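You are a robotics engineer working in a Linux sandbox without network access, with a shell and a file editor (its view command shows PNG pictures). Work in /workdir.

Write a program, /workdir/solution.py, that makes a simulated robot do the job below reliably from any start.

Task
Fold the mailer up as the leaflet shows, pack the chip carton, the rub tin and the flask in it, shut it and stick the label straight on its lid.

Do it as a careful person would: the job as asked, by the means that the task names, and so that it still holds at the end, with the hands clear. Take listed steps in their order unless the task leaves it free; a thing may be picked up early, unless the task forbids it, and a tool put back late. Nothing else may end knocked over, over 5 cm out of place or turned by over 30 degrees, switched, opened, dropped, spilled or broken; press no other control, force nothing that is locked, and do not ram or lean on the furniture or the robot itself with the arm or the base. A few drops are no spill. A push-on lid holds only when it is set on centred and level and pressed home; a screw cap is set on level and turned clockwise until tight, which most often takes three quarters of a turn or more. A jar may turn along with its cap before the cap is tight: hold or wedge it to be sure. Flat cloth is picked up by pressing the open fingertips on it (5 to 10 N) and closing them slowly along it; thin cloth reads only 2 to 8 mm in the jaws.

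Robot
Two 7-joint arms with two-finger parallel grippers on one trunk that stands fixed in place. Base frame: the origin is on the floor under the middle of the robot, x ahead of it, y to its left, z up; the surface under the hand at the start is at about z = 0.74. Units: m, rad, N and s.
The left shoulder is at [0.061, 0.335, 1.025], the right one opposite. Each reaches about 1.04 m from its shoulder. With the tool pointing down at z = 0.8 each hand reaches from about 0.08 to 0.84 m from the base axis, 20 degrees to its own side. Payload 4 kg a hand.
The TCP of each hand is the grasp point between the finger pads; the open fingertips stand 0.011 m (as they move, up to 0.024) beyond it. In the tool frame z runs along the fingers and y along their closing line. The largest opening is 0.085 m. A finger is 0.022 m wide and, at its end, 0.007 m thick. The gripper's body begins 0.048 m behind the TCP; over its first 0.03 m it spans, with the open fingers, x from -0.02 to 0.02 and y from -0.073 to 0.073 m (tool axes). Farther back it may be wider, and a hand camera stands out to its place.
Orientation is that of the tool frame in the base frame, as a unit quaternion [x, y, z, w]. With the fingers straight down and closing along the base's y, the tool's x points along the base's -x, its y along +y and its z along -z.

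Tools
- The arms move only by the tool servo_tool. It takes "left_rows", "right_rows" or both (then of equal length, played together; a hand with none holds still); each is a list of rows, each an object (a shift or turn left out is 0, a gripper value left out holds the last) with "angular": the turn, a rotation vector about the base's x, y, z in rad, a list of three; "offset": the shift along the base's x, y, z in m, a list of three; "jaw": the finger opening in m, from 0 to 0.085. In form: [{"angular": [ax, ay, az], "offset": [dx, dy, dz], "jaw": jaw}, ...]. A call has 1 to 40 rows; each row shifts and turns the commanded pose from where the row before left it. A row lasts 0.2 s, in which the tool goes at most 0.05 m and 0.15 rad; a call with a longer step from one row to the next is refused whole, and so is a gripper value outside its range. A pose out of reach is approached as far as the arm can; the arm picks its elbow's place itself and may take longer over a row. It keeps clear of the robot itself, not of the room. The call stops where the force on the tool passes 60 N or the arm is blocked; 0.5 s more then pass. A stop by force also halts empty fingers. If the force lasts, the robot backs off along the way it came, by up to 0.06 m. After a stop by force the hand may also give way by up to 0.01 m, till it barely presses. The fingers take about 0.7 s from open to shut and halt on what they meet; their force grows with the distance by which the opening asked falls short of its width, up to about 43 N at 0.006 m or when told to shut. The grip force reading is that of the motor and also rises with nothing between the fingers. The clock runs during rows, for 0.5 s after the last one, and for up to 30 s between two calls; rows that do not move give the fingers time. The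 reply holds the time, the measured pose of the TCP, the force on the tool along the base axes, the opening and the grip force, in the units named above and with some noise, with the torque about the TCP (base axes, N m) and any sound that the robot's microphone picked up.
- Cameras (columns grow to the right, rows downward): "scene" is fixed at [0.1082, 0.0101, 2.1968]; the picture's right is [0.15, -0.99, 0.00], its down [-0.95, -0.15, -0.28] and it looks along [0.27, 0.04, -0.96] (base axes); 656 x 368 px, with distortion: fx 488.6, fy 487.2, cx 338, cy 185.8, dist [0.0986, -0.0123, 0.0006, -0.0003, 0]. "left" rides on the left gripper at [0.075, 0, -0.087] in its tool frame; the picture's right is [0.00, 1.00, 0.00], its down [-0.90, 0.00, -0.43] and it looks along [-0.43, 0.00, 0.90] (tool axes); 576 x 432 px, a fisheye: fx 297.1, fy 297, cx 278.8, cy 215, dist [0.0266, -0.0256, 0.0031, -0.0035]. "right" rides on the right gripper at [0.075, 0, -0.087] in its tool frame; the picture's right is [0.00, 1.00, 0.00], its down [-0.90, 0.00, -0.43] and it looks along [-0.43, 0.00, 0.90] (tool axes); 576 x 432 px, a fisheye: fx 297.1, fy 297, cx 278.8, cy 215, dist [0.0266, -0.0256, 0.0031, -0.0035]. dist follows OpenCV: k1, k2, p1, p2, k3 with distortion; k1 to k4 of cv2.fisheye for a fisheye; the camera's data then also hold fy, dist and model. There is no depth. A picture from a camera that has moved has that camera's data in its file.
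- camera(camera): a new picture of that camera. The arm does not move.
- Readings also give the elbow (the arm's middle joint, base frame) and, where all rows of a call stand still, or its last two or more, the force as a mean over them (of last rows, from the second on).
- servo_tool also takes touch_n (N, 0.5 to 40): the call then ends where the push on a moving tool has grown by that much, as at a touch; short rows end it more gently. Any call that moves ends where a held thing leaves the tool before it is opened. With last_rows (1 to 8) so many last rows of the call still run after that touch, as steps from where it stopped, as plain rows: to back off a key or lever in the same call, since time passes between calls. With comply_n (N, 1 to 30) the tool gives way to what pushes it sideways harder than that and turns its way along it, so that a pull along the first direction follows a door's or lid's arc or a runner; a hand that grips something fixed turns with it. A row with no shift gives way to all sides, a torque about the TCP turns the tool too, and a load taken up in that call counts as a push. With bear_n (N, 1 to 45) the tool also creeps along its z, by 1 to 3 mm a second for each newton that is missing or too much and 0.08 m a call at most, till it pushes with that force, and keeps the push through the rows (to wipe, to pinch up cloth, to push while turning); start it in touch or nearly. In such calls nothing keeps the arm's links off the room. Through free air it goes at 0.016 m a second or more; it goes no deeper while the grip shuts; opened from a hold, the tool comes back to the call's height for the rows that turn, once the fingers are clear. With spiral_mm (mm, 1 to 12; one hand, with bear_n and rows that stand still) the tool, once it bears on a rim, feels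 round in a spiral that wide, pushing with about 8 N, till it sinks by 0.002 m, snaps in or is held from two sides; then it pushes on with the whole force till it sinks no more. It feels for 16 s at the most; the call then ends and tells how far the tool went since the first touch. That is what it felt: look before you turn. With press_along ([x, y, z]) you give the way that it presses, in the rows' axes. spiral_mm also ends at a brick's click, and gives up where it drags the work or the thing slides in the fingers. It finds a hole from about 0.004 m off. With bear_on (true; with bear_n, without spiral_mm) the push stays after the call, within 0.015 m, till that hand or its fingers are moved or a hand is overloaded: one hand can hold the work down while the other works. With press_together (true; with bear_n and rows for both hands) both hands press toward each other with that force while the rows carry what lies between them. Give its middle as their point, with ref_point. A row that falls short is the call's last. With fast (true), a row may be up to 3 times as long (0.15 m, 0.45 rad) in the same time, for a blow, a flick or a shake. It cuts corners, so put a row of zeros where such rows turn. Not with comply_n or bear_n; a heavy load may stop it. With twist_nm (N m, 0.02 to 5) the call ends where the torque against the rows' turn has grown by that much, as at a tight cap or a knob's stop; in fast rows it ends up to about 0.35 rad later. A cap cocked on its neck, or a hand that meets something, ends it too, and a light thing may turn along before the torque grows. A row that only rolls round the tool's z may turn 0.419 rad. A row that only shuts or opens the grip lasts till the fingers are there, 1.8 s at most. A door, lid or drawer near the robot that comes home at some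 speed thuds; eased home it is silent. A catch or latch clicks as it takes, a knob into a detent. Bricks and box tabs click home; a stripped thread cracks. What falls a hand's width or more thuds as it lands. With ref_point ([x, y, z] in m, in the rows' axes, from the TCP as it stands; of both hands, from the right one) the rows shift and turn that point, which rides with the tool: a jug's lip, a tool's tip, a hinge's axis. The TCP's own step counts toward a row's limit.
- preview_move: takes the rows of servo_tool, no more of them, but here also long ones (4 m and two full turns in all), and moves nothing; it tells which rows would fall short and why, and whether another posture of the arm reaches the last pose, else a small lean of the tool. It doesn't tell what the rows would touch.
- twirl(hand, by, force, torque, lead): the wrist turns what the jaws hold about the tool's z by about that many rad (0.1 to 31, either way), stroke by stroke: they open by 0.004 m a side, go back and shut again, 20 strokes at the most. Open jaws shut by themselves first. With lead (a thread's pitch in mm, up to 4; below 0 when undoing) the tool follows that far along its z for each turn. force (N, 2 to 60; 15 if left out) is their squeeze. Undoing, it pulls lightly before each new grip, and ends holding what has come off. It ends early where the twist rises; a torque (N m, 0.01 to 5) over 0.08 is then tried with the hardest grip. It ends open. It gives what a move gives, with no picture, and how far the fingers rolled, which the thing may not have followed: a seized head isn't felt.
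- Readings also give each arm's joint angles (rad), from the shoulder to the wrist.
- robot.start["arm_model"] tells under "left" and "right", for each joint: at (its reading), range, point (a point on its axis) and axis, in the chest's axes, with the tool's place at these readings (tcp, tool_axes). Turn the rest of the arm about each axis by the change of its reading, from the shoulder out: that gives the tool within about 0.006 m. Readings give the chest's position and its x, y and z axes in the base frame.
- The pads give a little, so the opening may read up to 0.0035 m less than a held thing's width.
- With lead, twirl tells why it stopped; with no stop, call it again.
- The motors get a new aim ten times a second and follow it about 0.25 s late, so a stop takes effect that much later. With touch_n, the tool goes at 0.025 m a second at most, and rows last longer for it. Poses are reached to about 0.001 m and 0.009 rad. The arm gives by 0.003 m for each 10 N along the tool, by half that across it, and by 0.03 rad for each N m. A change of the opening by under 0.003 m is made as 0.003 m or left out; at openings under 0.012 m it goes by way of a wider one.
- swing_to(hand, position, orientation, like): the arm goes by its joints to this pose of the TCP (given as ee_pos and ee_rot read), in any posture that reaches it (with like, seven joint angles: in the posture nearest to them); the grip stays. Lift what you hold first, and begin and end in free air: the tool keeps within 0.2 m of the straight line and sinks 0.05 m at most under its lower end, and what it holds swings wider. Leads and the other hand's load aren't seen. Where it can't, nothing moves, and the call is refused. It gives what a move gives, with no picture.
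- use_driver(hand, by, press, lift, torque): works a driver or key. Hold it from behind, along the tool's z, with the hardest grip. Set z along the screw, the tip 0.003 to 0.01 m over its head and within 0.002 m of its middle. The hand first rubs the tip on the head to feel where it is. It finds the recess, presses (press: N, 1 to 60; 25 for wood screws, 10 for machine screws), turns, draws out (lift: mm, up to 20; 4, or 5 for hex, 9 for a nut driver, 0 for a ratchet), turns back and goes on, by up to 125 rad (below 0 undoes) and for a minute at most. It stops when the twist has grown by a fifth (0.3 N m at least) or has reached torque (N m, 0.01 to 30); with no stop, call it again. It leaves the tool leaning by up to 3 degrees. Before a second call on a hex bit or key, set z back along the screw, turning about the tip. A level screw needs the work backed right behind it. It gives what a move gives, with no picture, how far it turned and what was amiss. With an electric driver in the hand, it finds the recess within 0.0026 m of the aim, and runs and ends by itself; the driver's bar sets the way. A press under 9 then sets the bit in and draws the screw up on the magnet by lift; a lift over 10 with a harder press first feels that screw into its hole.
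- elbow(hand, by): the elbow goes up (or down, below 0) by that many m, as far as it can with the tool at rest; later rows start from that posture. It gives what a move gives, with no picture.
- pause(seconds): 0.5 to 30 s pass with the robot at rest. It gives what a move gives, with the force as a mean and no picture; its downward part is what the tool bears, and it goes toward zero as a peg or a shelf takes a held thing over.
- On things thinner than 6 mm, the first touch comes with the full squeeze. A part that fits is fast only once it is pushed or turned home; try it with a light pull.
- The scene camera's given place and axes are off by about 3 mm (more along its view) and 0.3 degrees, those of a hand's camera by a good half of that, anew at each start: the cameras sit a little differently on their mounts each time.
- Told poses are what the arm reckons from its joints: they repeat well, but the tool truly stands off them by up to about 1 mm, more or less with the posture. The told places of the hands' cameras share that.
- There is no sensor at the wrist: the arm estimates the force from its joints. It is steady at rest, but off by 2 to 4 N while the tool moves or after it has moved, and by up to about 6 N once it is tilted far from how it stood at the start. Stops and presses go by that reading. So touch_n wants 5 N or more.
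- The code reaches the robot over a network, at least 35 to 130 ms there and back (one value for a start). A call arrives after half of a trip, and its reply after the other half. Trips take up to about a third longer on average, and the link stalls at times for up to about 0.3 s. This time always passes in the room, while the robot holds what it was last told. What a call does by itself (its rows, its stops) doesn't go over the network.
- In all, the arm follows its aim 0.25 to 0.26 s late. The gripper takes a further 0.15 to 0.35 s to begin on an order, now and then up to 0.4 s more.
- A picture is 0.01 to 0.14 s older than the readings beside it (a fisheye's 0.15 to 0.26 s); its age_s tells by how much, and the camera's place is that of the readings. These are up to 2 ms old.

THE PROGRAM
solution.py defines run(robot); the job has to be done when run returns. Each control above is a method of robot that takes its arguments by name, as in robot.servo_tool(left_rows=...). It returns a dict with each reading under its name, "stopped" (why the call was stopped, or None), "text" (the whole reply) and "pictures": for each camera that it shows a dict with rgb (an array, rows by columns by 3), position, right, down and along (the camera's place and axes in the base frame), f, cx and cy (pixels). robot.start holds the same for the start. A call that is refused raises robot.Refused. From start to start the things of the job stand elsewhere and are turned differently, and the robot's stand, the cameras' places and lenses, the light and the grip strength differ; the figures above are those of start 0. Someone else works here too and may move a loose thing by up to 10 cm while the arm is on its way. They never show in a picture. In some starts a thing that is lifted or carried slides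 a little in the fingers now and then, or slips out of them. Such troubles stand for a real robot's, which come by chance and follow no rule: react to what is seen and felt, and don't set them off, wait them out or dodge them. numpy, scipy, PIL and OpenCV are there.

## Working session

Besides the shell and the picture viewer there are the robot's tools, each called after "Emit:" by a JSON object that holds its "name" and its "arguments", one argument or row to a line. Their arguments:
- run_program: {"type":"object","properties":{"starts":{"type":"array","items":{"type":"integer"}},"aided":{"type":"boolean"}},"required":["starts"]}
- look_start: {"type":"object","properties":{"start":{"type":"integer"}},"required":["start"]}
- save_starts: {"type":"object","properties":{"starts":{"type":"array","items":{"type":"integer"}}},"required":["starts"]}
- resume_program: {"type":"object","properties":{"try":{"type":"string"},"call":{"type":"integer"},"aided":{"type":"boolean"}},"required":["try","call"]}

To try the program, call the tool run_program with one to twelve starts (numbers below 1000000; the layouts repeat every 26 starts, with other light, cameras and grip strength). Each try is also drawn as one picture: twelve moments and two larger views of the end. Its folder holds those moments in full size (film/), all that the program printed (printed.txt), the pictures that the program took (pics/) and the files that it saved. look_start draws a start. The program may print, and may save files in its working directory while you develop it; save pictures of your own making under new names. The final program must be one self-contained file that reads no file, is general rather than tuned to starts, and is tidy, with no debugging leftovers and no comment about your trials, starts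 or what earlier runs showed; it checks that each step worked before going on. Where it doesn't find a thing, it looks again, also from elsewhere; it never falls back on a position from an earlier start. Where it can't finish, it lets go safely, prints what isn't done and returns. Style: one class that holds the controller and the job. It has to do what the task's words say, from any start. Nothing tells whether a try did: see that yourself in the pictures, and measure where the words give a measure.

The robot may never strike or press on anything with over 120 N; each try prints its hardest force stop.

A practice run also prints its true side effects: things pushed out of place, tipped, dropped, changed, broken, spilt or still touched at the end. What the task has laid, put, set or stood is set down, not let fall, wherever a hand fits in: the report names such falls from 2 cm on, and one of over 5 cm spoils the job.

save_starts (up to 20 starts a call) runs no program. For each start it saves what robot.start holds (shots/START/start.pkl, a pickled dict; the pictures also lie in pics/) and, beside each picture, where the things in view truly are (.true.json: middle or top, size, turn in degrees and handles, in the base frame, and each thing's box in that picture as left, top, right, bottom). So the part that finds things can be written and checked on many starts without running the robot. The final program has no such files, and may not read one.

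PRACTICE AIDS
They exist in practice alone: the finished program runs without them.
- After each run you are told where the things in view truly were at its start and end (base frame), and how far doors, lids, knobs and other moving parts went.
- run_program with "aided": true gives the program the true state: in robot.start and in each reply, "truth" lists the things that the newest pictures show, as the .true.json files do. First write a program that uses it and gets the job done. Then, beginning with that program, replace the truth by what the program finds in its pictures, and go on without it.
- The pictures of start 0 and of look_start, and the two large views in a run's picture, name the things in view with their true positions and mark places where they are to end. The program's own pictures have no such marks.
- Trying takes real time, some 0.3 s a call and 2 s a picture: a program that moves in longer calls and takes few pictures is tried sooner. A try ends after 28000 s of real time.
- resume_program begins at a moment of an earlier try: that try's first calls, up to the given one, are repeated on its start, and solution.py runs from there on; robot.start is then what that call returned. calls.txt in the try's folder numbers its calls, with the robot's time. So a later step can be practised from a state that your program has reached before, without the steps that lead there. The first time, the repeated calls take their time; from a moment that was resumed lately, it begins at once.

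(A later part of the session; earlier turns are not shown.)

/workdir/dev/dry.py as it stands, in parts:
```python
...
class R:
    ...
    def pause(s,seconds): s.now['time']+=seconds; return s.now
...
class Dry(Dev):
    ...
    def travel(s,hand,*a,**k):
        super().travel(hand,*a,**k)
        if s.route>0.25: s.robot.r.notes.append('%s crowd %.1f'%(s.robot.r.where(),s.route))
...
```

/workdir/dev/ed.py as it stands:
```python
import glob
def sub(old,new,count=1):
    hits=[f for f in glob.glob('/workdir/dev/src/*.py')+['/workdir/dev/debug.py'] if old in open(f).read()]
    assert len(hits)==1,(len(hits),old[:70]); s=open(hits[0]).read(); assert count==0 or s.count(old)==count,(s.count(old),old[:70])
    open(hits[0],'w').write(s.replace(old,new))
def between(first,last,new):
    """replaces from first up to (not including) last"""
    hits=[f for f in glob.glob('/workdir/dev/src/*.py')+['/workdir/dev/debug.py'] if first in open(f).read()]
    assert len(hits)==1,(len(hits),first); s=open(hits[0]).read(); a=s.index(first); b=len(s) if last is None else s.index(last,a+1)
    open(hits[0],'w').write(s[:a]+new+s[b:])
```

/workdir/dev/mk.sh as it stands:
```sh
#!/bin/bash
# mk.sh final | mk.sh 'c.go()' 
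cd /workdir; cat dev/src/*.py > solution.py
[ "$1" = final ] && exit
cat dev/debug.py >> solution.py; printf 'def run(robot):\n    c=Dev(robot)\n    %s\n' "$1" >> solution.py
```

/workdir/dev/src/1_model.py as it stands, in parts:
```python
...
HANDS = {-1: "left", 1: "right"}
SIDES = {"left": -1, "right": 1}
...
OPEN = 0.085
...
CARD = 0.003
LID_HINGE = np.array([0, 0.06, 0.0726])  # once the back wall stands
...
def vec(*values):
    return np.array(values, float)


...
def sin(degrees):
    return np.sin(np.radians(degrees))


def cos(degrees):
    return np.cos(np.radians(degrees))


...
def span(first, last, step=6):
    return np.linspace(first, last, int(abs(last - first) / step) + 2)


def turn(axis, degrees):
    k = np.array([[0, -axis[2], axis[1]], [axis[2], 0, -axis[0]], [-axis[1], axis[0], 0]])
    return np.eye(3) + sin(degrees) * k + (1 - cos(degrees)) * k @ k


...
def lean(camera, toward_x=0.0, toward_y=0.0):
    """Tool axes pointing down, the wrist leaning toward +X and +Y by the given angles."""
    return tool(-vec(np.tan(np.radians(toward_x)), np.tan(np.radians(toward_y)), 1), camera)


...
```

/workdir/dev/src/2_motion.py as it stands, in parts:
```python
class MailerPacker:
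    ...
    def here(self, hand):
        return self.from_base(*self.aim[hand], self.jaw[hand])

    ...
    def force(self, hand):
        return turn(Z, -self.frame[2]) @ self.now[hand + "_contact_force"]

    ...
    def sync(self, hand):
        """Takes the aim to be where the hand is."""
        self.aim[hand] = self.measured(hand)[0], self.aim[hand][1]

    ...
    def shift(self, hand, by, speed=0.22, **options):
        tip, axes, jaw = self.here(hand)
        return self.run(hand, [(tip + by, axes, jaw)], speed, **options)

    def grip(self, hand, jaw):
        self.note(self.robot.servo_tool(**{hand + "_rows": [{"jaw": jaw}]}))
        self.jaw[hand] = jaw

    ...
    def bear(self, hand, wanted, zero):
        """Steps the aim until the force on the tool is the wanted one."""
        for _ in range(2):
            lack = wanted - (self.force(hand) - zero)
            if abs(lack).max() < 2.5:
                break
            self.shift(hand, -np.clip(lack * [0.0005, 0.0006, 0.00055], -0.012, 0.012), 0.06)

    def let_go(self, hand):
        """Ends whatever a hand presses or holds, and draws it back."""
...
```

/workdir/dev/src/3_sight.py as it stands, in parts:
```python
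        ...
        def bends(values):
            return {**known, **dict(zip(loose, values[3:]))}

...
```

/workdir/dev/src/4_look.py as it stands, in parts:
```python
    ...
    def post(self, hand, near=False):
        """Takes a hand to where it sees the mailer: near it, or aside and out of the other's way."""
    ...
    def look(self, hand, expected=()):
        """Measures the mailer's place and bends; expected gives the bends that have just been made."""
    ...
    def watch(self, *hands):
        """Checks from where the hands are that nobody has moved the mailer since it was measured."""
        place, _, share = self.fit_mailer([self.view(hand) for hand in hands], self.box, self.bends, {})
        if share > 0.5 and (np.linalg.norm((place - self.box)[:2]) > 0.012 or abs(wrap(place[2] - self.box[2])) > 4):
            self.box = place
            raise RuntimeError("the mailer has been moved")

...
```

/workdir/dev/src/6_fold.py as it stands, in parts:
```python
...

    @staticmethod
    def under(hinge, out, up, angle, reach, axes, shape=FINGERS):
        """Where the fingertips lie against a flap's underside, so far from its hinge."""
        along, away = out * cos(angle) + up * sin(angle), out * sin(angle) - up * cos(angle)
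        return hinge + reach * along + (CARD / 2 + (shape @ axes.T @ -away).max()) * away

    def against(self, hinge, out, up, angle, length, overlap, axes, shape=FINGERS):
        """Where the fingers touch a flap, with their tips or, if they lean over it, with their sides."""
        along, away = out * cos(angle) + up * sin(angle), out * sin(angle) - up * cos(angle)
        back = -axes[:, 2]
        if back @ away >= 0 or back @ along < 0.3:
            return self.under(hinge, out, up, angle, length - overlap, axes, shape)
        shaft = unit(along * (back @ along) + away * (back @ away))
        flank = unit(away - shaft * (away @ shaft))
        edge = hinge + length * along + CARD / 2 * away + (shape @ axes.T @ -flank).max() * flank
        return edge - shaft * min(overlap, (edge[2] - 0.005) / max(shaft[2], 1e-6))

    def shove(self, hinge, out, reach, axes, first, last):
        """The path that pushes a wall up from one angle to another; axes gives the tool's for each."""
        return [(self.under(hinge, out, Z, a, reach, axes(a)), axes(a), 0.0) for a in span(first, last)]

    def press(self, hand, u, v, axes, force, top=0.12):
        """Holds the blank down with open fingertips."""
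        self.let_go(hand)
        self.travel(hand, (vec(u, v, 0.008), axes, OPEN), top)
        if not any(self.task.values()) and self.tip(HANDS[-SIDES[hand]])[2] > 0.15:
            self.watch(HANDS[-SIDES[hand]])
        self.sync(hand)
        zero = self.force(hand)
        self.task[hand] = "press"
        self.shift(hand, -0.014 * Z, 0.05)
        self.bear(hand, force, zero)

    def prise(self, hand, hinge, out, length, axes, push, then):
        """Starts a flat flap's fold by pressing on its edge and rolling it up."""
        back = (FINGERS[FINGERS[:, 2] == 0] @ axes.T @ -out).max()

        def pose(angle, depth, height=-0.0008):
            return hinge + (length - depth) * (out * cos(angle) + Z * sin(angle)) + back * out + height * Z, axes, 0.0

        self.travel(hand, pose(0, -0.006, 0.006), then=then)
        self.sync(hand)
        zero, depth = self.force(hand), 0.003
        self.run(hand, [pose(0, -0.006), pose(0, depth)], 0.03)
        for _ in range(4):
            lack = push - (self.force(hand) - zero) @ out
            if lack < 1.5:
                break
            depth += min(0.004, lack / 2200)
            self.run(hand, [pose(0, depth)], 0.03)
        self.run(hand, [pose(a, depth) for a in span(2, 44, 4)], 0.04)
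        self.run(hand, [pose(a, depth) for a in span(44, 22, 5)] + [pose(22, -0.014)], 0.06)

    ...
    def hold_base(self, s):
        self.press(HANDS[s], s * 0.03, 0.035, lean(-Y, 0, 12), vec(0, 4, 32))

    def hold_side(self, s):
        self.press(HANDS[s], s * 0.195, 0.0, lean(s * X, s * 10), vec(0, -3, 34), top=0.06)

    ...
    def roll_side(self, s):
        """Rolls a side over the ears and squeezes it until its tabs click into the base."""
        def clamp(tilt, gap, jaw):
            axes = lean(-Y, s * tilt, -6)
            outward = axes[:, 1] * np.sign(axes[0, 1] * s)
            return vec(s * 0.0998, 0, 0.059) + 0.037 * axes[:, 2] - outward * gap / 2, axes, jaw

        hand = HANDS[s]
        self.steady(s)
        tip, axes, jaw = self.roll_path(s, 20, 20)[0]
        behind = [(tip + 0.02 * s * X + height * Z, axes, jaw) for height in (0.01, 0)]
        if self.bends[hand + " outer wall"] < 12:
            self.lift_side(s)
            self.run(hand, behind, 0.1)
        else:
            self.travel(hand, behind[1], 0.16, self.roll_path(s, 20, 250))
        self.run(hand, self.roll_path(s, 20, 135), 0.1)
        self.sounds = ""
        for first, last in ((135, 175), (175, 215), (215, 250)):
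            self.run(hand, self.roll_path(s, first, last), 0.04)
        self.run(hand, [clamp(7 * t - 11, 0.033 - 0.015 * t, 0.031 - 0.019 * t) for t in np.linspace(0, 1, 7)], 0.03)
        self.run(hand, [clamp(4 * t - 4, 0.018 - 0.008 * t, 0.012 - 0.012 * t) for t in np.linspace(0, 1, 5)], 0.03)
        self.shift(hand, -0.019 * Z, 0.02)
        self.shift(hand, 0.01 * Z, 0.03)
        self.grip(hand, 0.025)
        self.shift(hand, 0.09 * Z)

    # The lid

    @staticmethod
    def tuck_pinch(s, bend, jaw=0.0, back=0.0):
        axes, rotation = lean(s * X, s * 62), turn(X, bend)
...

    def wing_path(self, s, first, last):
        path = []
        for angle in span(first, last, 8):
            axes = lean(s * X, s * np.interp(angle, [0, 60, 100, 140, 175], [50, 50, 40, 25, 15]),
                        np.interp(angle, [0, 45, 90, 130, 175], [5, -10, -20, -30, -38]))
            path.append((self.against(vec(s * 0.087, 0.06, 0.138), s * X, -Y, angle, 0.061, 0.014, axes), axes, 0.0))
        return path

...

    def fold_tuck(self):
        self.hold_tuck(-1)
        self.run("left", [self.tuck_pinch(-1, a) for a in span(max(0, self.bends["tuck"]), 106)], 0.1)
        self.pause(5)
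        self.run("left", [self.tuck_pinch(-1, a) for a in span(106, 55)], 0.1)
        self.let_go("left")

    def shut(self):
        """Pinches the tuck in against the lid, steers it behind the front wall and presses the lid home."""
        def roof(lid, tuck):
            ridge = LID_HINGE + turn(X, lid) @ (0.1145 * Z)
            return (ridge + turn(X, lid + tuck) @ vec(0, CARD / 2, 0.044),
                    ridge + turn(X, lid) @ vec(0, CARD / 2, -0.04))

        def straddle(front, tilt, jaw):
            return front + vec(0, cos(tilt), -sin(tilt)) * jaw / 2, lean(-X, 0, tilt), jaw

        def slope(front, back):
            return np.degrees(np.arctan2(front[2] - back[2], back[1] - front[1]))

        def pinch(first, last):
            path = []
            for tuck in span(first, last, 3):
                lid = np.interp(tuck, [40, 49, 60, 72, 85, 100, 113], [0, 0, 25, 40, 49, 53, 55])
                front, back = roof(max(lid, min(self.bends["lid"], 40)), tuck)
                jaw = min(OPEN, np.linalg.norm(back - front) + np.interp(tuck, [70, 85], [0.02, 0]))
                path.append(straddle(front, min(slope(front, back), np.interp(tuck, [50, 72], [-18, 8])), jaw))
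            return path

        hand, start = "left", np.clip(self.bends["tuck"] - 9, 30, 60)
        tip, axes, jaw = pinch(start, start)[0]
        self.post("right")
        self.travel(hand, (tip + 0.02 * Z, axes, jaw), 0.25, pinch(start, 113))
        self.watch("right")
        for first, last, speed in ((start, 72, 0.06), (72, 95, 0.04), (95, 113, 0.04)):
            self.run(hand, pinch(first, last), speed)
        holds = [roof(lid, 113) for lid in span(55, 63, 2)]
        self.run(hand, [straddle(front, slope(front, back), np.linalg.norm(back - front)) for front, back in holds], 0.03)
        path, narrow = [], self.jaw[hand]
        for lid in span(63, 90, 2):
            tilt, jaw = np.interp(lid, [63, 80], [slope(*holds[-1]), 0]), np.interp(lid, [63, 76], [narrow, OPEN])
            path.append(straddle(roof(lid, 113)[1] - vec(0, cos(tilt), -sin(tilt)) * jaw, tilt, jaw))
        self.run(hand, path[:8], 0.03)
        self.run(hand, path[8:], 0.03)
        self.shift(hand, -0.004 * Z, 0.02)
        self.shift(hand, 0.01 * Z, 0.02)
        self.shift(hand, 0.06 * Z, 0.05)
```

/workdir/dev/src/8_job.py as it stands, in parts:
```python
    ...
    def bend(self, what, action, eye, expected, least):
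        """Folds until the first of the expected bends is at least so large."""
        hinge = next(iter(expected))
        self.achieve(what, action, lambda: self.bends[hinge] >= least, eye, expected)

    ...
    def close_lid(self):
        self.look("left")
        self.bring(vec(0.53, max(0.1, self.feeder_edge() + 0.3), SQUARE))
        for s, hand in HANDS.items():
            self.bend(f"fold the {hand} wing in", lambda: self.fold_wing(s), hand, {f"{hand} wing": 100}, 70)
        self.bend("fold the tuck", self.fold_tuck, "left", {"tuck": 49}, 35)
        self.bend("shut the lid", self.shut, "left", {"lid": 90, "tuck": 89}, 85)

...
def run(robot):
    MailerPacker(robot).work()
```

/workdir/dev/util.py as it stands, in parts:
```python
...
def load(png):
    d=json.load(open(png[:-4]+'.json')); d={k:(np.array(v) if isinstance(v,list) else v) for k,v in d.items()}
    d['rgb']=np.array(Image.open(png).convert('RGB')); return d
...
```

```bash
cd /workdir/dev; python - <<'E'
from ed import *
sub('''        self.shift(hand, -0.019 * Z, 0.02)
        self.shift(hand, 0.01 * Z, 0.03)
''','''        self.shift(hand, -0.019 * Z, 0.02)
        for _ in range(4):
            if "click" in self.sounds:
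                break
            if self.force(hand)[2] < 40:
                self.shift(hand, -0.003 * Z, 0.02)
            self.pause(3)
        self.run(hand, [(self.tip(hand) - 0.003 * Z, *self.here(hand)[1:])], 0.03)
''')
between('    def press(self, hand, u, v','    def prise(','''    def press(self, hand, spot, axes, force, top=0.12):
        """Holds the mailer down with open fingertips."""
        other = HANDS[-SIDES[hand]]
        self.let_go(hand)
        self.travel(hand, (spot + 0.008 * Z, axes, OPEN), top)
        if self.task[other] is None and self.tip(other)[2] > 0.15:
            self.watch(other)
        self.sync(hand)
        zero = self.force(hand)
        self.task[hand] = "press"
        self.shift(hand, -(0.006 + force[2] / 4000) * Z, 0.05)
        self.bear(hand, force, zero)

''')
sub("self.press(HANDS[s], s * 0.03, 0.035, lean","self.press(HANDS[s], vec(s * 0.03, 0.035, 0), lean")
sub("self.press(HANDS[s], s * 0.195, 0.0, lean","self.press(HANDS[s], vec(s * 0.195, 0, 0), lean")
between('''    @staticmethod
    def tuck_pinch(''','    def wing_path(','''    @staticmethod
    def tuck_pinch(s, lid, tuck, jaw=0.0, back=0.0):
        axes, rotation = lean(s * X, s * 62), turn(X, lid + tuck)
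        ridge = LID_HINGE + turn(X, lid) @ (0.1145 * Z)
        return ridge + rotation @ (vec(s * 0.05, 0, 0.04) - back * axes[:, 2]), rotation @ axes, jaw

    def hold_tuck(self, s):
        hand, other = HANDS[s], HANDS[-s]
        lid, tuck = self.bends["lid"] + 90 - self.bends["back wall"], max(0, self.bends["tuck"])
        if self.task[other] is None:
            self.post(other)
        self.travel(hand, self.tuck_pinch(s, lid, tuck, 0.05, 0.06), 0.2, [self.tuck_pinch(s, 0, a) for a in span(0, 106)])
        if self.task[other] is None:
            self.watch(other)
        self.run(hand, [self.tuck_pinch(s, lid, tuck, 0.05)], 0.1)
        self.run(hand, [self.tuck_pinch(s, lid, tuck, 0.02)], 0.03)
        self.grip(hand, 0.0)
        self.task[hand] = "tuck"

    def hold_rim(self):
        """Holds the mailer down by the top of its right side, clear of the lid's way."""
        if self.task["right"] is None:
            self.post("left")
            self.press("right", vec(0.104, 0, 0.072), lean(X, 25), vec(0, 0, 14), top=0.11)

''')
between('    def fold_tuck(self):','        holds = [roof(','''    def fold_tuck(self):
        """Creases the tuck. A lid that leans forward is first bent back, so that it stands stiff."""
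        lid, tuck = self.bends["lid"], max(0, self.bends["tuck"])
        self.hold_rim()
        self.hold_tuck(-1)
        if lid > 8:
            self.run("left", [self.tuck_pinch(-1, a, tuck) for a in span(lid, -30)], 0.1)
            self.pause(3)
            self.run("left", [self.tuck_pinch(-1, a, tuck) for a in span(-30, 0)], 0.1)
        self.run("left", [self.tuck_pinch(-1, 0, a) for a in span(tuck, 108)], 0.1)
        self.pause(5)
        self.run("left", [self.tuck_pinch(-1, 0, a) for a in span(108, 58)], 0.1)
        self.let_go("left")

    def shut(self):
        """Pinches the tuck in against the lid, steers it behind the front wall and presses the lid home."""
        def roof(lid, tuck):
            ridge = LID_HINGE + turn(X, lid) @ (0.1145 * Z)
            return (ridge + turn(X, lid + tuck) @ vec(0, CARD / 2, np.interp(tuck, [70, 105], [0.034, 0.044])),
                    ridge + turn(X, lid) @ vec(0, CARD / 2, -0.04))

        def straddle(front, tilt, jaw):
            return front + vec(0, cos(tilt), -sin(tilt)) * jaw / 2, lean(-X, 0, tilt), jaw

        def slope(front, back):
            return np.degrees(np.arctan2(front[2] - back[2], back[1] - front[1]))

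        def pinch(first, last):
            path = []
            for tuck in span(first, last, 3):
                front, back = roof(np.interp(tuck, [55, 72, 87, 100, 113], [0, 14, 27, 38, 52]), tuck)
                jaw = min(OPEN, np.linalg.norm(back - front) + np.interp(tuck, [80, 95], [0.02, 0]))
                path.append(straddle(front, min(slope(front, back), np.interp(tuck, [50, 75], [-18, 8])), jaw))
            return path

        if self.bends["lid"] > 8 or self.bends["tuck"] < 40:
            self.fold_tuck()
            self.look("left", {"lid": 0, "tuck": 58})
        hand, start = "left", self.bends["tuck"] - 9
        tip, axes, jaw = pinch(start, start)[0]
        self.hold_rim()
        self.travel(hand, (tip + 0.02 * Z, axes, jaw), 0.25, pinch(start, 113))
        for first, last in ((start, 75), (75, 95), (95, 113)):
            if self.run(hand, pinch(first, last), 0.04, touch=15):
                raise RuntimeError("the lid doesn't give way")
''')
sub("for lid in span(55, 63, 2)]","for lid in span(52, 63, 2)]")
sub('''        self.shift(hand, 0.06 * Z, 0.05)''','''        self.shift(hand, 0.06 * Z, 0.05)
        self.let_go("right")''')
sub('''        self.bend("fold the tuck", self.fold_tuck, "left", {"tuck": 49}, 35)
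''','')
E
cd ..; dev/mk.sh 'c.go(0,9)';  python dev/dry.py 0 9 17 12 2
dev/mk.sh 'c.restore("057_start17",416); c.go(0,0,lambda:c.bend("shut the lid", c.shut, "left", {"lid": 90, "tuck": 89}, 85))'
```

```text
17 787s cpu14 slides 1 aside 0 swings 8 
12 871s cpu24 slides 3 aside 3 swings 10 
2 772s cpu17 slides 1 aside 0 swings 7 
```

Emit:
{"name": "resume_program", "arguments": {
  "try": "057_start17",
  "call": 416,
  "aided": true
}}

```text
start 17: the program ran to its end; ended at 1067 s after 75 calls; force stops 0; side effects: none; picture: runs/059_start17/film.png
truly, at the start (base frame, m): mailer middle [0.435, 0.029, 0.741], turned -86.0 degrees; chip carton middle [0.531, 0.374, 0.748], turned 33.0 degrees; mailer inside top [0.439, 0.03, 0.743], turned -86.0 degrees; rub tin middle [0.609, 0.51, 0.748], turned 135.0 degrees; flask middle [0.698, 0.334, 0.748], turned 78.0 degrees; label middle [0.462, -0.363, 0.815], turned -58.0 degrees; mailer left inner wall middle [0.419, 0.24, 0.741], turned to 0.0 degrees (shut 90.0, open 0.0); mailer left wall top middle [0.421, 0.202, 0.741], turned to 0.0 degrees (shut 90.0, open 0.0); mailer left outer wall middle [0.424, 0.163, 0.741], turned to -0.0 degrees (shut 90.0, open 0.0); mailer left back ear middle [0.518, 0.158, 0.741], turned to 0.0 degrees (shut 90.0, open 0.0); mailer right outer wall middle [0.445, -0.104, 0.741], turned to -0.0 degrees (shut 90.0, open 0.0); mailer right wall top middle [0.448, -0.143, 0.741], turned to 0.0 degrees (shut 90.0, open 0.0); mailer right inner wall middle [0.451, -0.181, 0.741], turned to 0.0 degrees (shut 90.0, open 0.0); mailer right back ear middle [0.537, -0.085, 0.741], turned to 0.0 degrees (shut 90.0, open 0.0); mailer left front ear middle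 [0.333, 0.143, 0.741], turned to -0.0 degrees (shut 90.0, open 0.0); mailer right front ear middle [0.351, -0.099, 0.741], turned to -0.0 degrees (shut 90.0, open 0.0)
truly, at the end (base frame, m): label middle [0.462, -0.363, 0.815], turned -58.0 degrees; mailer left wall top middle [0.541, 0.197, 0.813], turned to 80.6 degrees (shut 90.0, open 0.0); mailer left lid wing middle [0.542, 0.184, 0.784], turned to 100.2 degrees (shut 90.0, open 0.0); mailer left outer wall middle [0.541, 0.2, 0.777], turned to 89.7 degrees (shut 90.0, open 0.0); mailer left inner wall middle [0.541, 0.193, 0.779], turned to 98.7 degrees (shut 90.0, open 0.0); mailer lid middle [0.54, 0.101, 0.81], turned to 91.2 degrees (shut 90.0, open 0.0); mailer front wall middle [0.48, 0.103, 0.777], turned to 89.3 degrees (shut 90.0, open 0.0); mailer tuck flap middle [0.483, 0.103, 0.776], turned to 88.4 degrees (shut 90.0, open 0.0); label feeder middle [0.492, -0.344, 0.777], turned -58.0 degrees; mailer back wall middle [0.598, 0.1, 0.777], turned to 91.1 degrees (shut 90.0, open 0.0); mailer right wall top middle [0.538, 0.006, 0.813], turned to 81.7 degrees (shut 90.0, open 0.0); mailer right outer wall middle [0.537, 0.003, 0.777], turned to 89.7 degrees (shut 90.0, open 0.0); mailer right inner wall middle [0.538, 0.01, 0.779], turned to 97.6 degrees (shut 90.0, open 0.0)
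truly, parts that move: mailer left inner wall turns from 90 (shut) to 0 (open) degrees: 0 at the start, 0 to 111.1 on the way, 98.7 at the end; mailer left wall top turns from 90 (shut) to 0 (open) degrees: 0 at the start, -0.1 to 90.9 on the way, 80.6 at the end; mailer left outer wall turns from 90 (shut) to 0 (open) degrees: -0 at the start, -0 to 90.3 on the way, 89.7 at the end; mailer left back ear turns from 90 (shut) to 0 (open) degrees: 0 at the start, -71.3 to 147.3 on the way, 89.5 at the end; mailer right outer wall turns from 90 (shut) to 0 (open) degrees: -0 at the start, -1 to 90.3 on the way, 89.7 at the end; mailer right wall top turns from 90 (shut) to 0 (open) degrees: 0 at the start, -0.9 to 98.3 on the way, 81.7 at the end; mailer right inner wall turns from 90 (shut) to 0 (open) degrees: 0 at the start, 0 to 110.5 on the way, 97.6 at the end; mailer right back ear turns from 90 (shut) to 0 (open) degrees: 0 at the start, -71.3 to 151.8 on the way, 89.5 at the end
```

```bash
/workdir/dev/L
```

```text
/workdir/runs/059_start17
== shut the lid @416 915.1s
417 924s travel<press r(113,1,111) F(-1,-0,2)  
418 925s travel<press r(104,2,79) F(-1,-1,0)  
  FIT watch [420] 538,100,-89 err (-1.0,0.7,0.7) share 0.96  0.1s
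421 927s press<hold_rim r(104,2,71) F(-1,-2,4)  
422 928s bear<press r(104,2,71) F(-0,-2,10)  
423 929s bear<press r(104,2,71) F(-0,-3,14)  
424 932s travel<hold_tuck l(-104,61,254) F(-1,2,1) o50.3  
425 933s hold_tuck<fold_tuck l(-52,61,227) F(-3,2,3) o50.3  
426 934s hold_tuck<fold_tuck l(-51,61,227) F(-1,3,2) o20.3  
427 936s hold_tuck<fold_tuck l(-51,61,227) F(-1,2,2) o2.9  
428 940s fold_tuck<shut l(-52,21,176) F(-4,-2,13) o3.2  | bw=87 carton(538,101,751,-3,0) flask(535,101,783,0,0) l=10 mailer(542,100,741,-92,0) tin(536,102,767,-2,0) t=100
430 948s fold_tuck<shut l(-52,27,208) F(-3,2,6) o3.2  | bw=90 l=4 t=54
431 950s let_go<fold_tuck l(-52,27,208) F(-2,3,4) o30.0  | l=2
432 951s let_go<fold_tuck l(-105,3,223) F(-2,4,5) o30.0  
433 955s travel<post l(-141,-18,200) F(-1,0,-0)  
  FIT look [435] 542,101,-92 err (-0.5,-0.0,-0.4) share 0.97 l=2/2 t=58/54 lw=98/100 rw=97/100 0.3s
436 960s travel<shut l(-1,78,243) F(-0,1,-0)  
437 965s shut<act l(-1,34,178) F(-1,3,2) o82.1  | l=14 t=77
438 968s shut<act l(-1,-7,140) F(1,0,1) o57.6  | l=31 t=97
439 970s shut<act l(-1,-20,111) F(-0,-1,4) o50.3  | l=48 t=114
440 972s shut<act l(-1,-25,95) F(1,-1,6) o50.0  | l=60
441 974s shut<act l(-0,-48,93) F(-1,3,10)  | l=67 t=104
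442 976s shut<act l(-0,-43,92) F(-3,5,29)  | flask(532,101,795,0,17) fw=85 t=101
443 977s shut<act l(-0,-41,91) F(-5,6,32)  | flask(532,102,796,0,20) tin(539,102,767,-3,0)
444 978s shut<act l(-0,-45,93) F(-2,7,18)  | l=69
445 980s shut<act l(-0,-55,140) F(-0,1,-2)  | flask(534,103,783,1,0) fw=88 l=67 mailer(539,101,741,-91,0) t=104
446 982s let_go<shut r(106,2,118) F(1,-1,2)  
447 984s travel<post r(290,-9,200) F(-0,-1,1)  
448 987s travel<post l(-140,-24,200) F(-1,-1,-2)  
  FIT look [450, 452] 538,103,-91 err (-1.5,-1.3,0.3) share 0.77 l=89/67 t=88/104 lw=98/100 rw=97/100 0.3s
  FIT look [450, 452] 537,103,-90 err (-1.5,-1.6,0.5) share 0.82 l=32/67 t=58/104 lw=98/100 rw=97/100 0.3s
== shut the lid @452 989.4s
453 993s travel<post l(-290,-21,200) F(0,1,-1)  
454 996s travel<press r(103,-0,79) F(1,-1,2)  
  FIT watch [456] 537,103,-92 err (-1.7,-1.8,-0.9) share 0.79  0.1s
457 998s press<hold_rim r(103,-0,72) F(1,-2,4)  
458 999s bear<press r(102,-0,71) F(2,-3,11)  
459 999s bear<press r(103,-0,71) F(1,-3,14)  
460 1003s travel<hold_tuck l(-103,-68,169) F(-1,3,6) o50.3  
461 1005s hold_tuck<fold_tuck l(-50,-40,168) F(-3,4,5) o50.3  
462 1006s hold_tuck<fold_tuck l(-50,-39,169) F(-2,5,5) o20.3  
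463 1007s hold_tuck<fold_tuck l(-50,-39,169) F(-2,5,5)  
464 1010s fold_tuck<shut l(-50,100,207) F(-3,1,5)  
466 1016s fold_tuck<shut l(-51,28,208) F(-2,4,5)  
467 1019s fold_tuck<shut l(-50,24,174) F(-1,3,7)  
469 1027s fold_tuck<shut l(-50,27,208) F(-1,2,3)  
470 1028s let_go<fold_tuck l(-51,27,208) F(-1,2,3) o26.8  
471 1029s let_go<fold_tuck l(-104,4,223) F(-1,4,5) o26.8  
472 1034s travel<post l(-140,-19,200) F(-0,0,-1)  
  FIT look [474] 537,103,-91 err (-1.7,-1.6,0.2) share 0.90 l=34/66 t=63/104 lw=98/100 rw=97/100 0.4s
475 1038s travel<shut l(-0,77,239) F(-0,-1,1)  
476 1042s shut<act l(-1,34,177) F(-0,2,-1) o82.5  
477 1045s shut<act l(-1,-7,139) F(0,1,-1) o57.2  
478 1048s shut<act l(-1,-19,110) F(-0,2,1) o48.1  | l=76 t=100
479 1050s shut<act l(-0,-25,94) F(0,2,3) o48.1  | l=87 t=92
480 1052s shut<act l(-0,-52,85) F(0,0,-0)  
481 1054s shut<act l(-0,-55,74) F(0,2,1)  | l=89
482 1055s shut<act l(-1,-55,71) F(-1,1,4)  | l=91 t=88
483 1056s shut<act l(-0,-56,79) F(-0,1,-3)  
484 1058s shut<act l(-1,-56,139) F(0,1,-3)  
485 1059s let_go<shut r(104,-0,120) F(-0,-1,1)  
486 1062s travel<post r(290,-16,200) F(-0,0,1)  
487 1064s travel<post l(-140,-20,199) F(0,0,-0)  
  FIT look [489, 491] 538,103,-90 err (-1.9,-1.2,0.6) share 0.83 l=95/91 t=89/88 lw=98/100 rw=97/100 0.2s
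  FIT look [489, 491] 537,103,-90 err (-2.0,-1.5,0.8) share 0.81 l=35/91 t=61/88 lw=98/100 rw=97/100 0.2s
END 1067s
```

```bash
cd /workdir; sed -n '/def label_grip/,$p' dev/ops.py; grep -h GOODS runs/057_start17/log.txt; cat runs/054*/log.txt | cut -c1-200 | tail -20; python - <<'E'
import pickle,numpy as np; L=pickle.load(open('/tmp/lay.pkl','rb')); print([(n,np.round(L[n]['label'],2).tolist()) for n in range(26)])
E
```

```text
def label_grip(phi,slope,edge,back=0.0,jaw=0.0,tilt=0.0):
    """pinch on the label's near edge (its middle at edge), the label sloping down away from it"""
    d=vec(-sind(phi),cosd(phi),0); R=tool(d*cosd(tilt)-Z*sind(tilt),np.cross(Z,d)); S=turn(X,-slope)
    tip=vec(np.interp(phi,[20,45,90],[0,0.028,0.028]),0.019-0.011*sind(phi),0)
    return (edge+S@(tip-back*R[:,2]),S@R,jaw)
def setframe(c,t):
    c.C=vec(*t['centre'][:2],0.74); c.yaw=t['yaw']; c.M=turn(Z,c.yaw)
def take_label(c,phi):
    h='right'; setframe(c,c.T['label']); e=vec(0,-0.048,0.075)
    G=lambda *a,**k: label_grip(phi,*a,**k)
    peel=[G(35*t,e+vec(0,0.014*t*t,0.045*t),tilt=8*(1-t)) for t in np.linspace(0,1,6)]+[G(35,e+vec(0,0.02,0.09))]
    c.travel(h,G(0,e,0.04,0.024,8),0.14,[G(0,e,0,0.024,8)]+peel)
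    c.run(h,[G(0,e,0,0.024,8)],0.06); c.pic(h); c.grip(h,0); log(c.T['label'])
    c.run(h,peel[:4],0.03,'peel'); c.pic('scene'); log(c.T['label']); c.run(h,peel[4:],0.03,'peel'); c.pic('scene'); c.pic(h); log(c.T['label'],c.T.get('label feeder'))
  GOODS [6, 8, 12, 14] carton:(-1.0,2.0,3.0) tin:(1.8,-1.8,0.0) flask:(2.2,6.2,9.0)
  GOODS [296] carton:(-1.1,1.9,0.0)
  GOODS [315] tin:(0.0,-0.0,0.0)
  GOODS [334] flask:(1.7,2.2,-3.0)
  GOODS [337] flask:(1.7,2.2,-3.0)
15 47s travel r(519,-451,311) e(-1,-1,1) F(1,1,1) o85  | M(525,121,0) y-11 t0
   q -0.8,0.6,-1.0,1.3,0.5,1.5,-1.7 sw36
16 53s travel l(524,121,201) e(-1,-0,1) F(0,-1,-2) o85  | M(525,121,0) y-11 t0
   q 0.2,0.6,-0.4,1.4,0.2,1.2,0.9 sw15
17 pic left M(525,121,0) y-11 t0
18 59s travel l(524,121,200) e(-1,0,0) F(1,-1,-2) o85  | M(525,121,0) y-11 t0
   q 0.6,0.6,0.4,1.4,-0.2,1.2,-1.8 sw-10
19 pic left M(525,121,0) y-11 t0
20 62s travel l(519,450,310) e(-1,-0,0) F(0,-1,-1) o85  | M(525,121,0) y-11 t0
   q 0.0,0.4,0.5,1.3,-0.2,1.5,-1.2 sw-11
1 8s travel r(520,-399,311) e(0,1,1) F(-2,-0,1) o85  | M(699,47,0) y93 t0
   q 0.0,0.4,0.3,1.3,-0.1,1.4,-1.3 sw-5
   cost 0.23, via rest 0.01 sw26
2 14s to rest l(-11,83,255) e(259,123,85) F(1,0,1) o85  left hand out of reach, approached as far as the arm can: row 25 (row 25: the arm would meet the robot's body; short by 0.026 m and 0.14 rad) | 
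('left', [1.958, -0.07, 0.099, 2.065, 0.01, 1.15, -1.813])
1 8s travel r(520,-401,311) e(-0,-1,1) F(-1,-0,-2) o85  | M(371,14,0) y-92 t0
   q 0.3,0.4,0.8,1.4,-0.3,1.5,-1.1 sw-20
   cost 0.20, via rest 0.01 sw26
2 14s to rest l(-46,90,265) e(224,130,95) F(0,0,-1) o85  left hand out of reach, approached as far as the arm can: row 23 (row 23: the arm would meet the robot's body; short by 0.023 m and 0.105 rad) 
('left', [1.869, -0.063, -0.106, 2.025, -0.003, 1.182, -2.342])
[(0, [0.42, -0.3, -84.0]), (1, [0.66, -0.3, -97.0]), (2, [0.49, -0.42, -92.0]), (3, [0.61, -0.38, -88.0]), (4, [0.4, -0.37, -86.0]), (5, [0.42, -0.42, -98.0]), (6, [0.49, -0.36, -103.0]), (7, [0.66, -0.43, -125.0]), (8, [0.46, -0.29, -82.0]), (9, [0.37, -0.33, -89.0]), (10, [0.5, -0.27, -84.0]), (11, [0.53, -0.29, -117.0]), (12, [0.42, -0.48, -79.0]), (13, [0.51, -0.5, -94.0]), (14, [0.66, -0.26, -75.0]), (15, [0.47, -0.42, -75.0]), (16, [0.43, -0.35, -121.0]), (17, [0.46, -0.36, -58.0]), (18, [0.44, -0.36, -82.0]), (19, [0.34, -0.49, -77.0]), (20, [0.55, -0.2, -91.0]), (21, [0.62, -0.31, -125.0]), (22, [0.62, -0.29, -129.0]), (23, [0.57, -0.37, -78.0]), (24, [0.66, -0.36, -66.0]), (25, [0.66, -0.4, -60.0])]
```

```bash
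cd /workdir/dev; ls; wc -l src/*.py; cat mk.sh; cat ed.py; cat debug.py
```

```text
L
S
base0.py
clear.py
core.py
core_old.py
debug.py
dry.py
dryall.sh
ed.py
layouts.py
mk.sh
mont.py
off.py
ops.py
ops_old.py
pic.py
src
swv.py
t_c.py
t_cage.py
t_feat.py
t_goods.py
t_out.py
t_sur.py
tiles.py
util.py
  290 src/1_model.py
  269 src/2_motion.py
  240 src/3_sight.py
   84 src/4_look.py
  211 src/5_table.py
  405 src/6_fold.py
  103 src/8_job.py
 1602 total
#!/bin/bash
# mk.sh final | mk.sh 'c.go()' 
cd /workdir; cat dev/src/*.py > solution.py
[ "$1" = final ] && exit
cat dev/debug.py >> solution.py; printf 'def run(robot):\n    c=Dev(robot)\n    %s\n' "$1" >> solution.py
import glob
def sub(old,new,count=1):
    hits=[f for f in glob.glob('/workdir/dev/src/*.py')+['/workdir/dev/debug.py'] if old in open(f).read()]
    assert len(hits)==1,(len(hits),old[:70]); s=open(hits[0]).read(); assert count==0 or s.count(old)==count,(s.count(old),old[:70])
    open(hits[0],'w').write(s.replace(old,new))
def between(first,last,new):
    """replaces from first up to (not including) last"""
    hits=[f for f in glob.glob('/workdir/dev/src/*.py')+['/workdir/dev/debug.py'] if first in open(f).read()]
    assert len(hits)==1,(len(hits),first); s=open(hits[0]).read(); a=s.index(first); b=len(s) if last is None else s.index(last,a+1)
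    open(hits[0],'w').write(s[:a]+new+s[b:])


# ---------------------------------------------------------------- practice only
import inspect, pickle, os, time, traceback
LOG=open('log.txt','w')
def log(*a): print(*a,file=LOG,flush=True)
def fmt(v,n=0): return ','.join('%.*f'%(n,x) for x in v)
def ab(n): return ''.join(w[0] for w in n.split())
SKIP={'move','run','shift','grip','pause','note','<lambda>','wrapper','achieve','bend','view','swing','<listcomp>'}
STATE=('frame','aim','jaw','task','mounts','mount_information','table_colour','front','left','back','box','label','goods','packed','bends','loose','sounds')
class Spy:
    def __init__(s,robot,c): s.r=robot; s.c=c; s.Refused=robot.Refused; s.start=robot.start
    def __getattr__(s,k):
        f=getattr(s.r,k)
        def wrapper(**kw):
            try: r=f(**kw)
            except s.Refused as e: log('REFUSED',k,e); raise
            s.c.spy(k,kw,r); return r
        return wrapper
class Dev(MailerPacker):
    def __init__(self,robot):
        if 'arm_model' not in robot.start: robot.start['arm_model']=pickle.load(open('/workdir/shots/0/start.pkl','rb'))['arm_model']
        self.T={}; self.n=0; self.last={}; self.seen={h:np.zeros(3) for h in SIDES}; self.looks=[]; self.states=[]; self.pics=0
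        super().__init__(Spy(robot,self)); self.truth(robot.start)
    def truth(self,r):
        if 'truth' not in r: return
        for t in self.T.values(): t['old']=True
        for t in r['truth']: self.T[t['name'].replace('mailer ','').replace('lid wing','wing').replace('tuck flap','tuck')]=dict(t)
        if 'mailer' in self.T:
            V=turn(Z,self.T['mailer']['yaw'])@Y
            for w,sg in (('back',1),('front',-1)):
                if self.T.get(w+' wall',{'old':1}).get('old'):
                    for n in ('left %s ear'%w,'right %s ear'%w):
                        t=self.T.get(n)
                        if t and not t.get('old'):
                            a=np.array(t['axis']); th=np.degrees(np.arctan2(a[2],sg*a@V))%180; self.T[w+' wall']=dict(now=th if th<175 else 0)
    def changes(self):
        out=[]
        for n,t in sorted(self.T.items()):
            if 'now' in t and abs(t['now']-self.last.get(n,0))>1.9: self.last[n]=t['now']; out.append('%s=%d'%(ab(n),round(t['now'])))
            if 'now' not in t and 'centre' in t and n!='inside':
                p=np.r_[np.array(t['centre'])*1000,t['yaw'],t['tilt']]
                if n in self.last and abs(p-self.last[n]).max()>2.5 and n not in self.task.values(): out.append('%s(%s)'%(n.split()[-1],fmt(p)))
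                if n not in self.last or abs(p-self.last[n]).max()>2.5: self.last[n]=p
        return ' '.join(out)
    def spy(self,k,kw,r):
        self.n+=1; self.truth(r); keep=self.now; self.now={**keep,**r}; r=self.now
        tag='<'.join([f.function for f in inspect.stack(0)[1:9] if f.function not in SKIP][:2])
        hands=[h for h in SIDES if h+'_rows' in kw or kw.get('hand')==h or abs(self.force(h)-self.seen[h]).max()>5]
        for h in hands: self.seen[h]=self.force(h)
        s=[ '%s(%s) F(%s)'%(h[0],fmt(self.tip(h)*1000),fmt(self.force(h)))+(' o%.1f'%(r[h+'_opening']*1000) if 0.0003<r[h+'_opening']<0.084 else '') for h in hands]
        bad=(r['stopped'] or '')[:110]+''.join(l[:200] for l in r['text'].split('\n') if 'out of reach' in l or 'heard' in l)
        if 'as much as' in r['text']: bad='TOUCH'
        if 'reach' in bad: bad+=str([r[h+'_joint angles'] for h in hands])
        ch=self.changes()
        if k not in('pause','camera') or ch or bad or s: log('%d %.0fs'%(self.n,r['time']),tag+('*'+k if k=='swing_to' else ''),*s,'!! '+bad if bad else '','| '+ch if ch else '')
        self.now=keep
    def error(self,p,n,period=360):
        t=self.T.get(n)
        return '?' if t is None else '%s(%s)'%('?'*t.get('old',0),fmt([*(turn(Z,-p[2])[:2,:2]@(p[:2]-t['centre'][:2])*1000),(p[2]-t['yaw']+period/2)%period-period/2],1))
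    def view(self,hand):
        v=super().view(hand); v['n']=self.n; return v
    def fit_mailer(self,views,place,known,loose,calibrate=False):
        t=time.process_time(); out=super().fit_mailer(views,place,known,loose,calibrate); p,b,sh=out
        log('  FIT',inspect.stack(0)[1].function,[v['n'] for v in views],fmt(p*[1000,1000,1]),'err',self.error(p,'mailer'),'share %.2f'%sh,' '.join('%s=%d/%s'%(ab(n),round(b[n]),round(self.T[n]['now']) if n in self.T else '') for n in loose),'%.1fs'%(time.process_time()-t))
        self.looks.append(dict(views=[{k:x for k,x in v.items() if k not in('rgb','light','redness','valid')}|dict(valid=np.packbits(v['valid'])) for v in views],place=place,known=dict(known),loose=loose,truth={k:dict(x) for k,x in self.T.items()},colour=dict(self.table_colour),out=out))
        return out
    def find_goods(self,views,names):
        f=super().find_goods(views,names); log('  GOODS',[v['n'] for v in views],*['%s:%s'%(n.split()[-1],self.error(self.goods[n],n,180) if n in f else '-') for n in names]); return f
    def find_label(self,views):
        f=super().find_label(views); log('  LABEL',[v['n'] for v in views],f and self.error(self.label,'label')); return f
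    def find_table(self,views):
        super().find_table(views); log('  TABLE %.3f %.3f %.3f'%(self.front,self.left,self.back))
    def achieve(self,what,action,*a,**k):
        def act():
            log('== %s @%d %.1fs'%(what,self.n,self.now['time'])); self.states.append((what,self.n,pickle.dumps({k:getattr(self,k) for k in STATE+('T','last') if hasattr(self,k)})))
            try: action()
            except Exception as e: log('TROUBLE',e); raise
        return super().achieve(what,act,*a,**k)
    def restore(self,run,n,at=None):
        st=[s for s in pickle.load(open('/workdir/runs/%s/dev.pkl'%run,'rb'))[1] if s[1]==n][-1]
        self.__dict__.update(pickle.loads(st[2])); self.n=at or n
        if at: self.aim={h:self.measured(h) for h in SIDES}
    def go(self,first=0,last=None,extra=None):
        steps=self.steps()[first:last]+([('extra',extra)] if extra else []); self.steps=lambda:list(steps)
        try: self.work()
        except Exception: log('CRASH',traceback.format_exc())
        finally: pickle.dump((self.looks,self.states),open('dev.pkl','wb')); log('END %.0fs'%self.now['time'])
```

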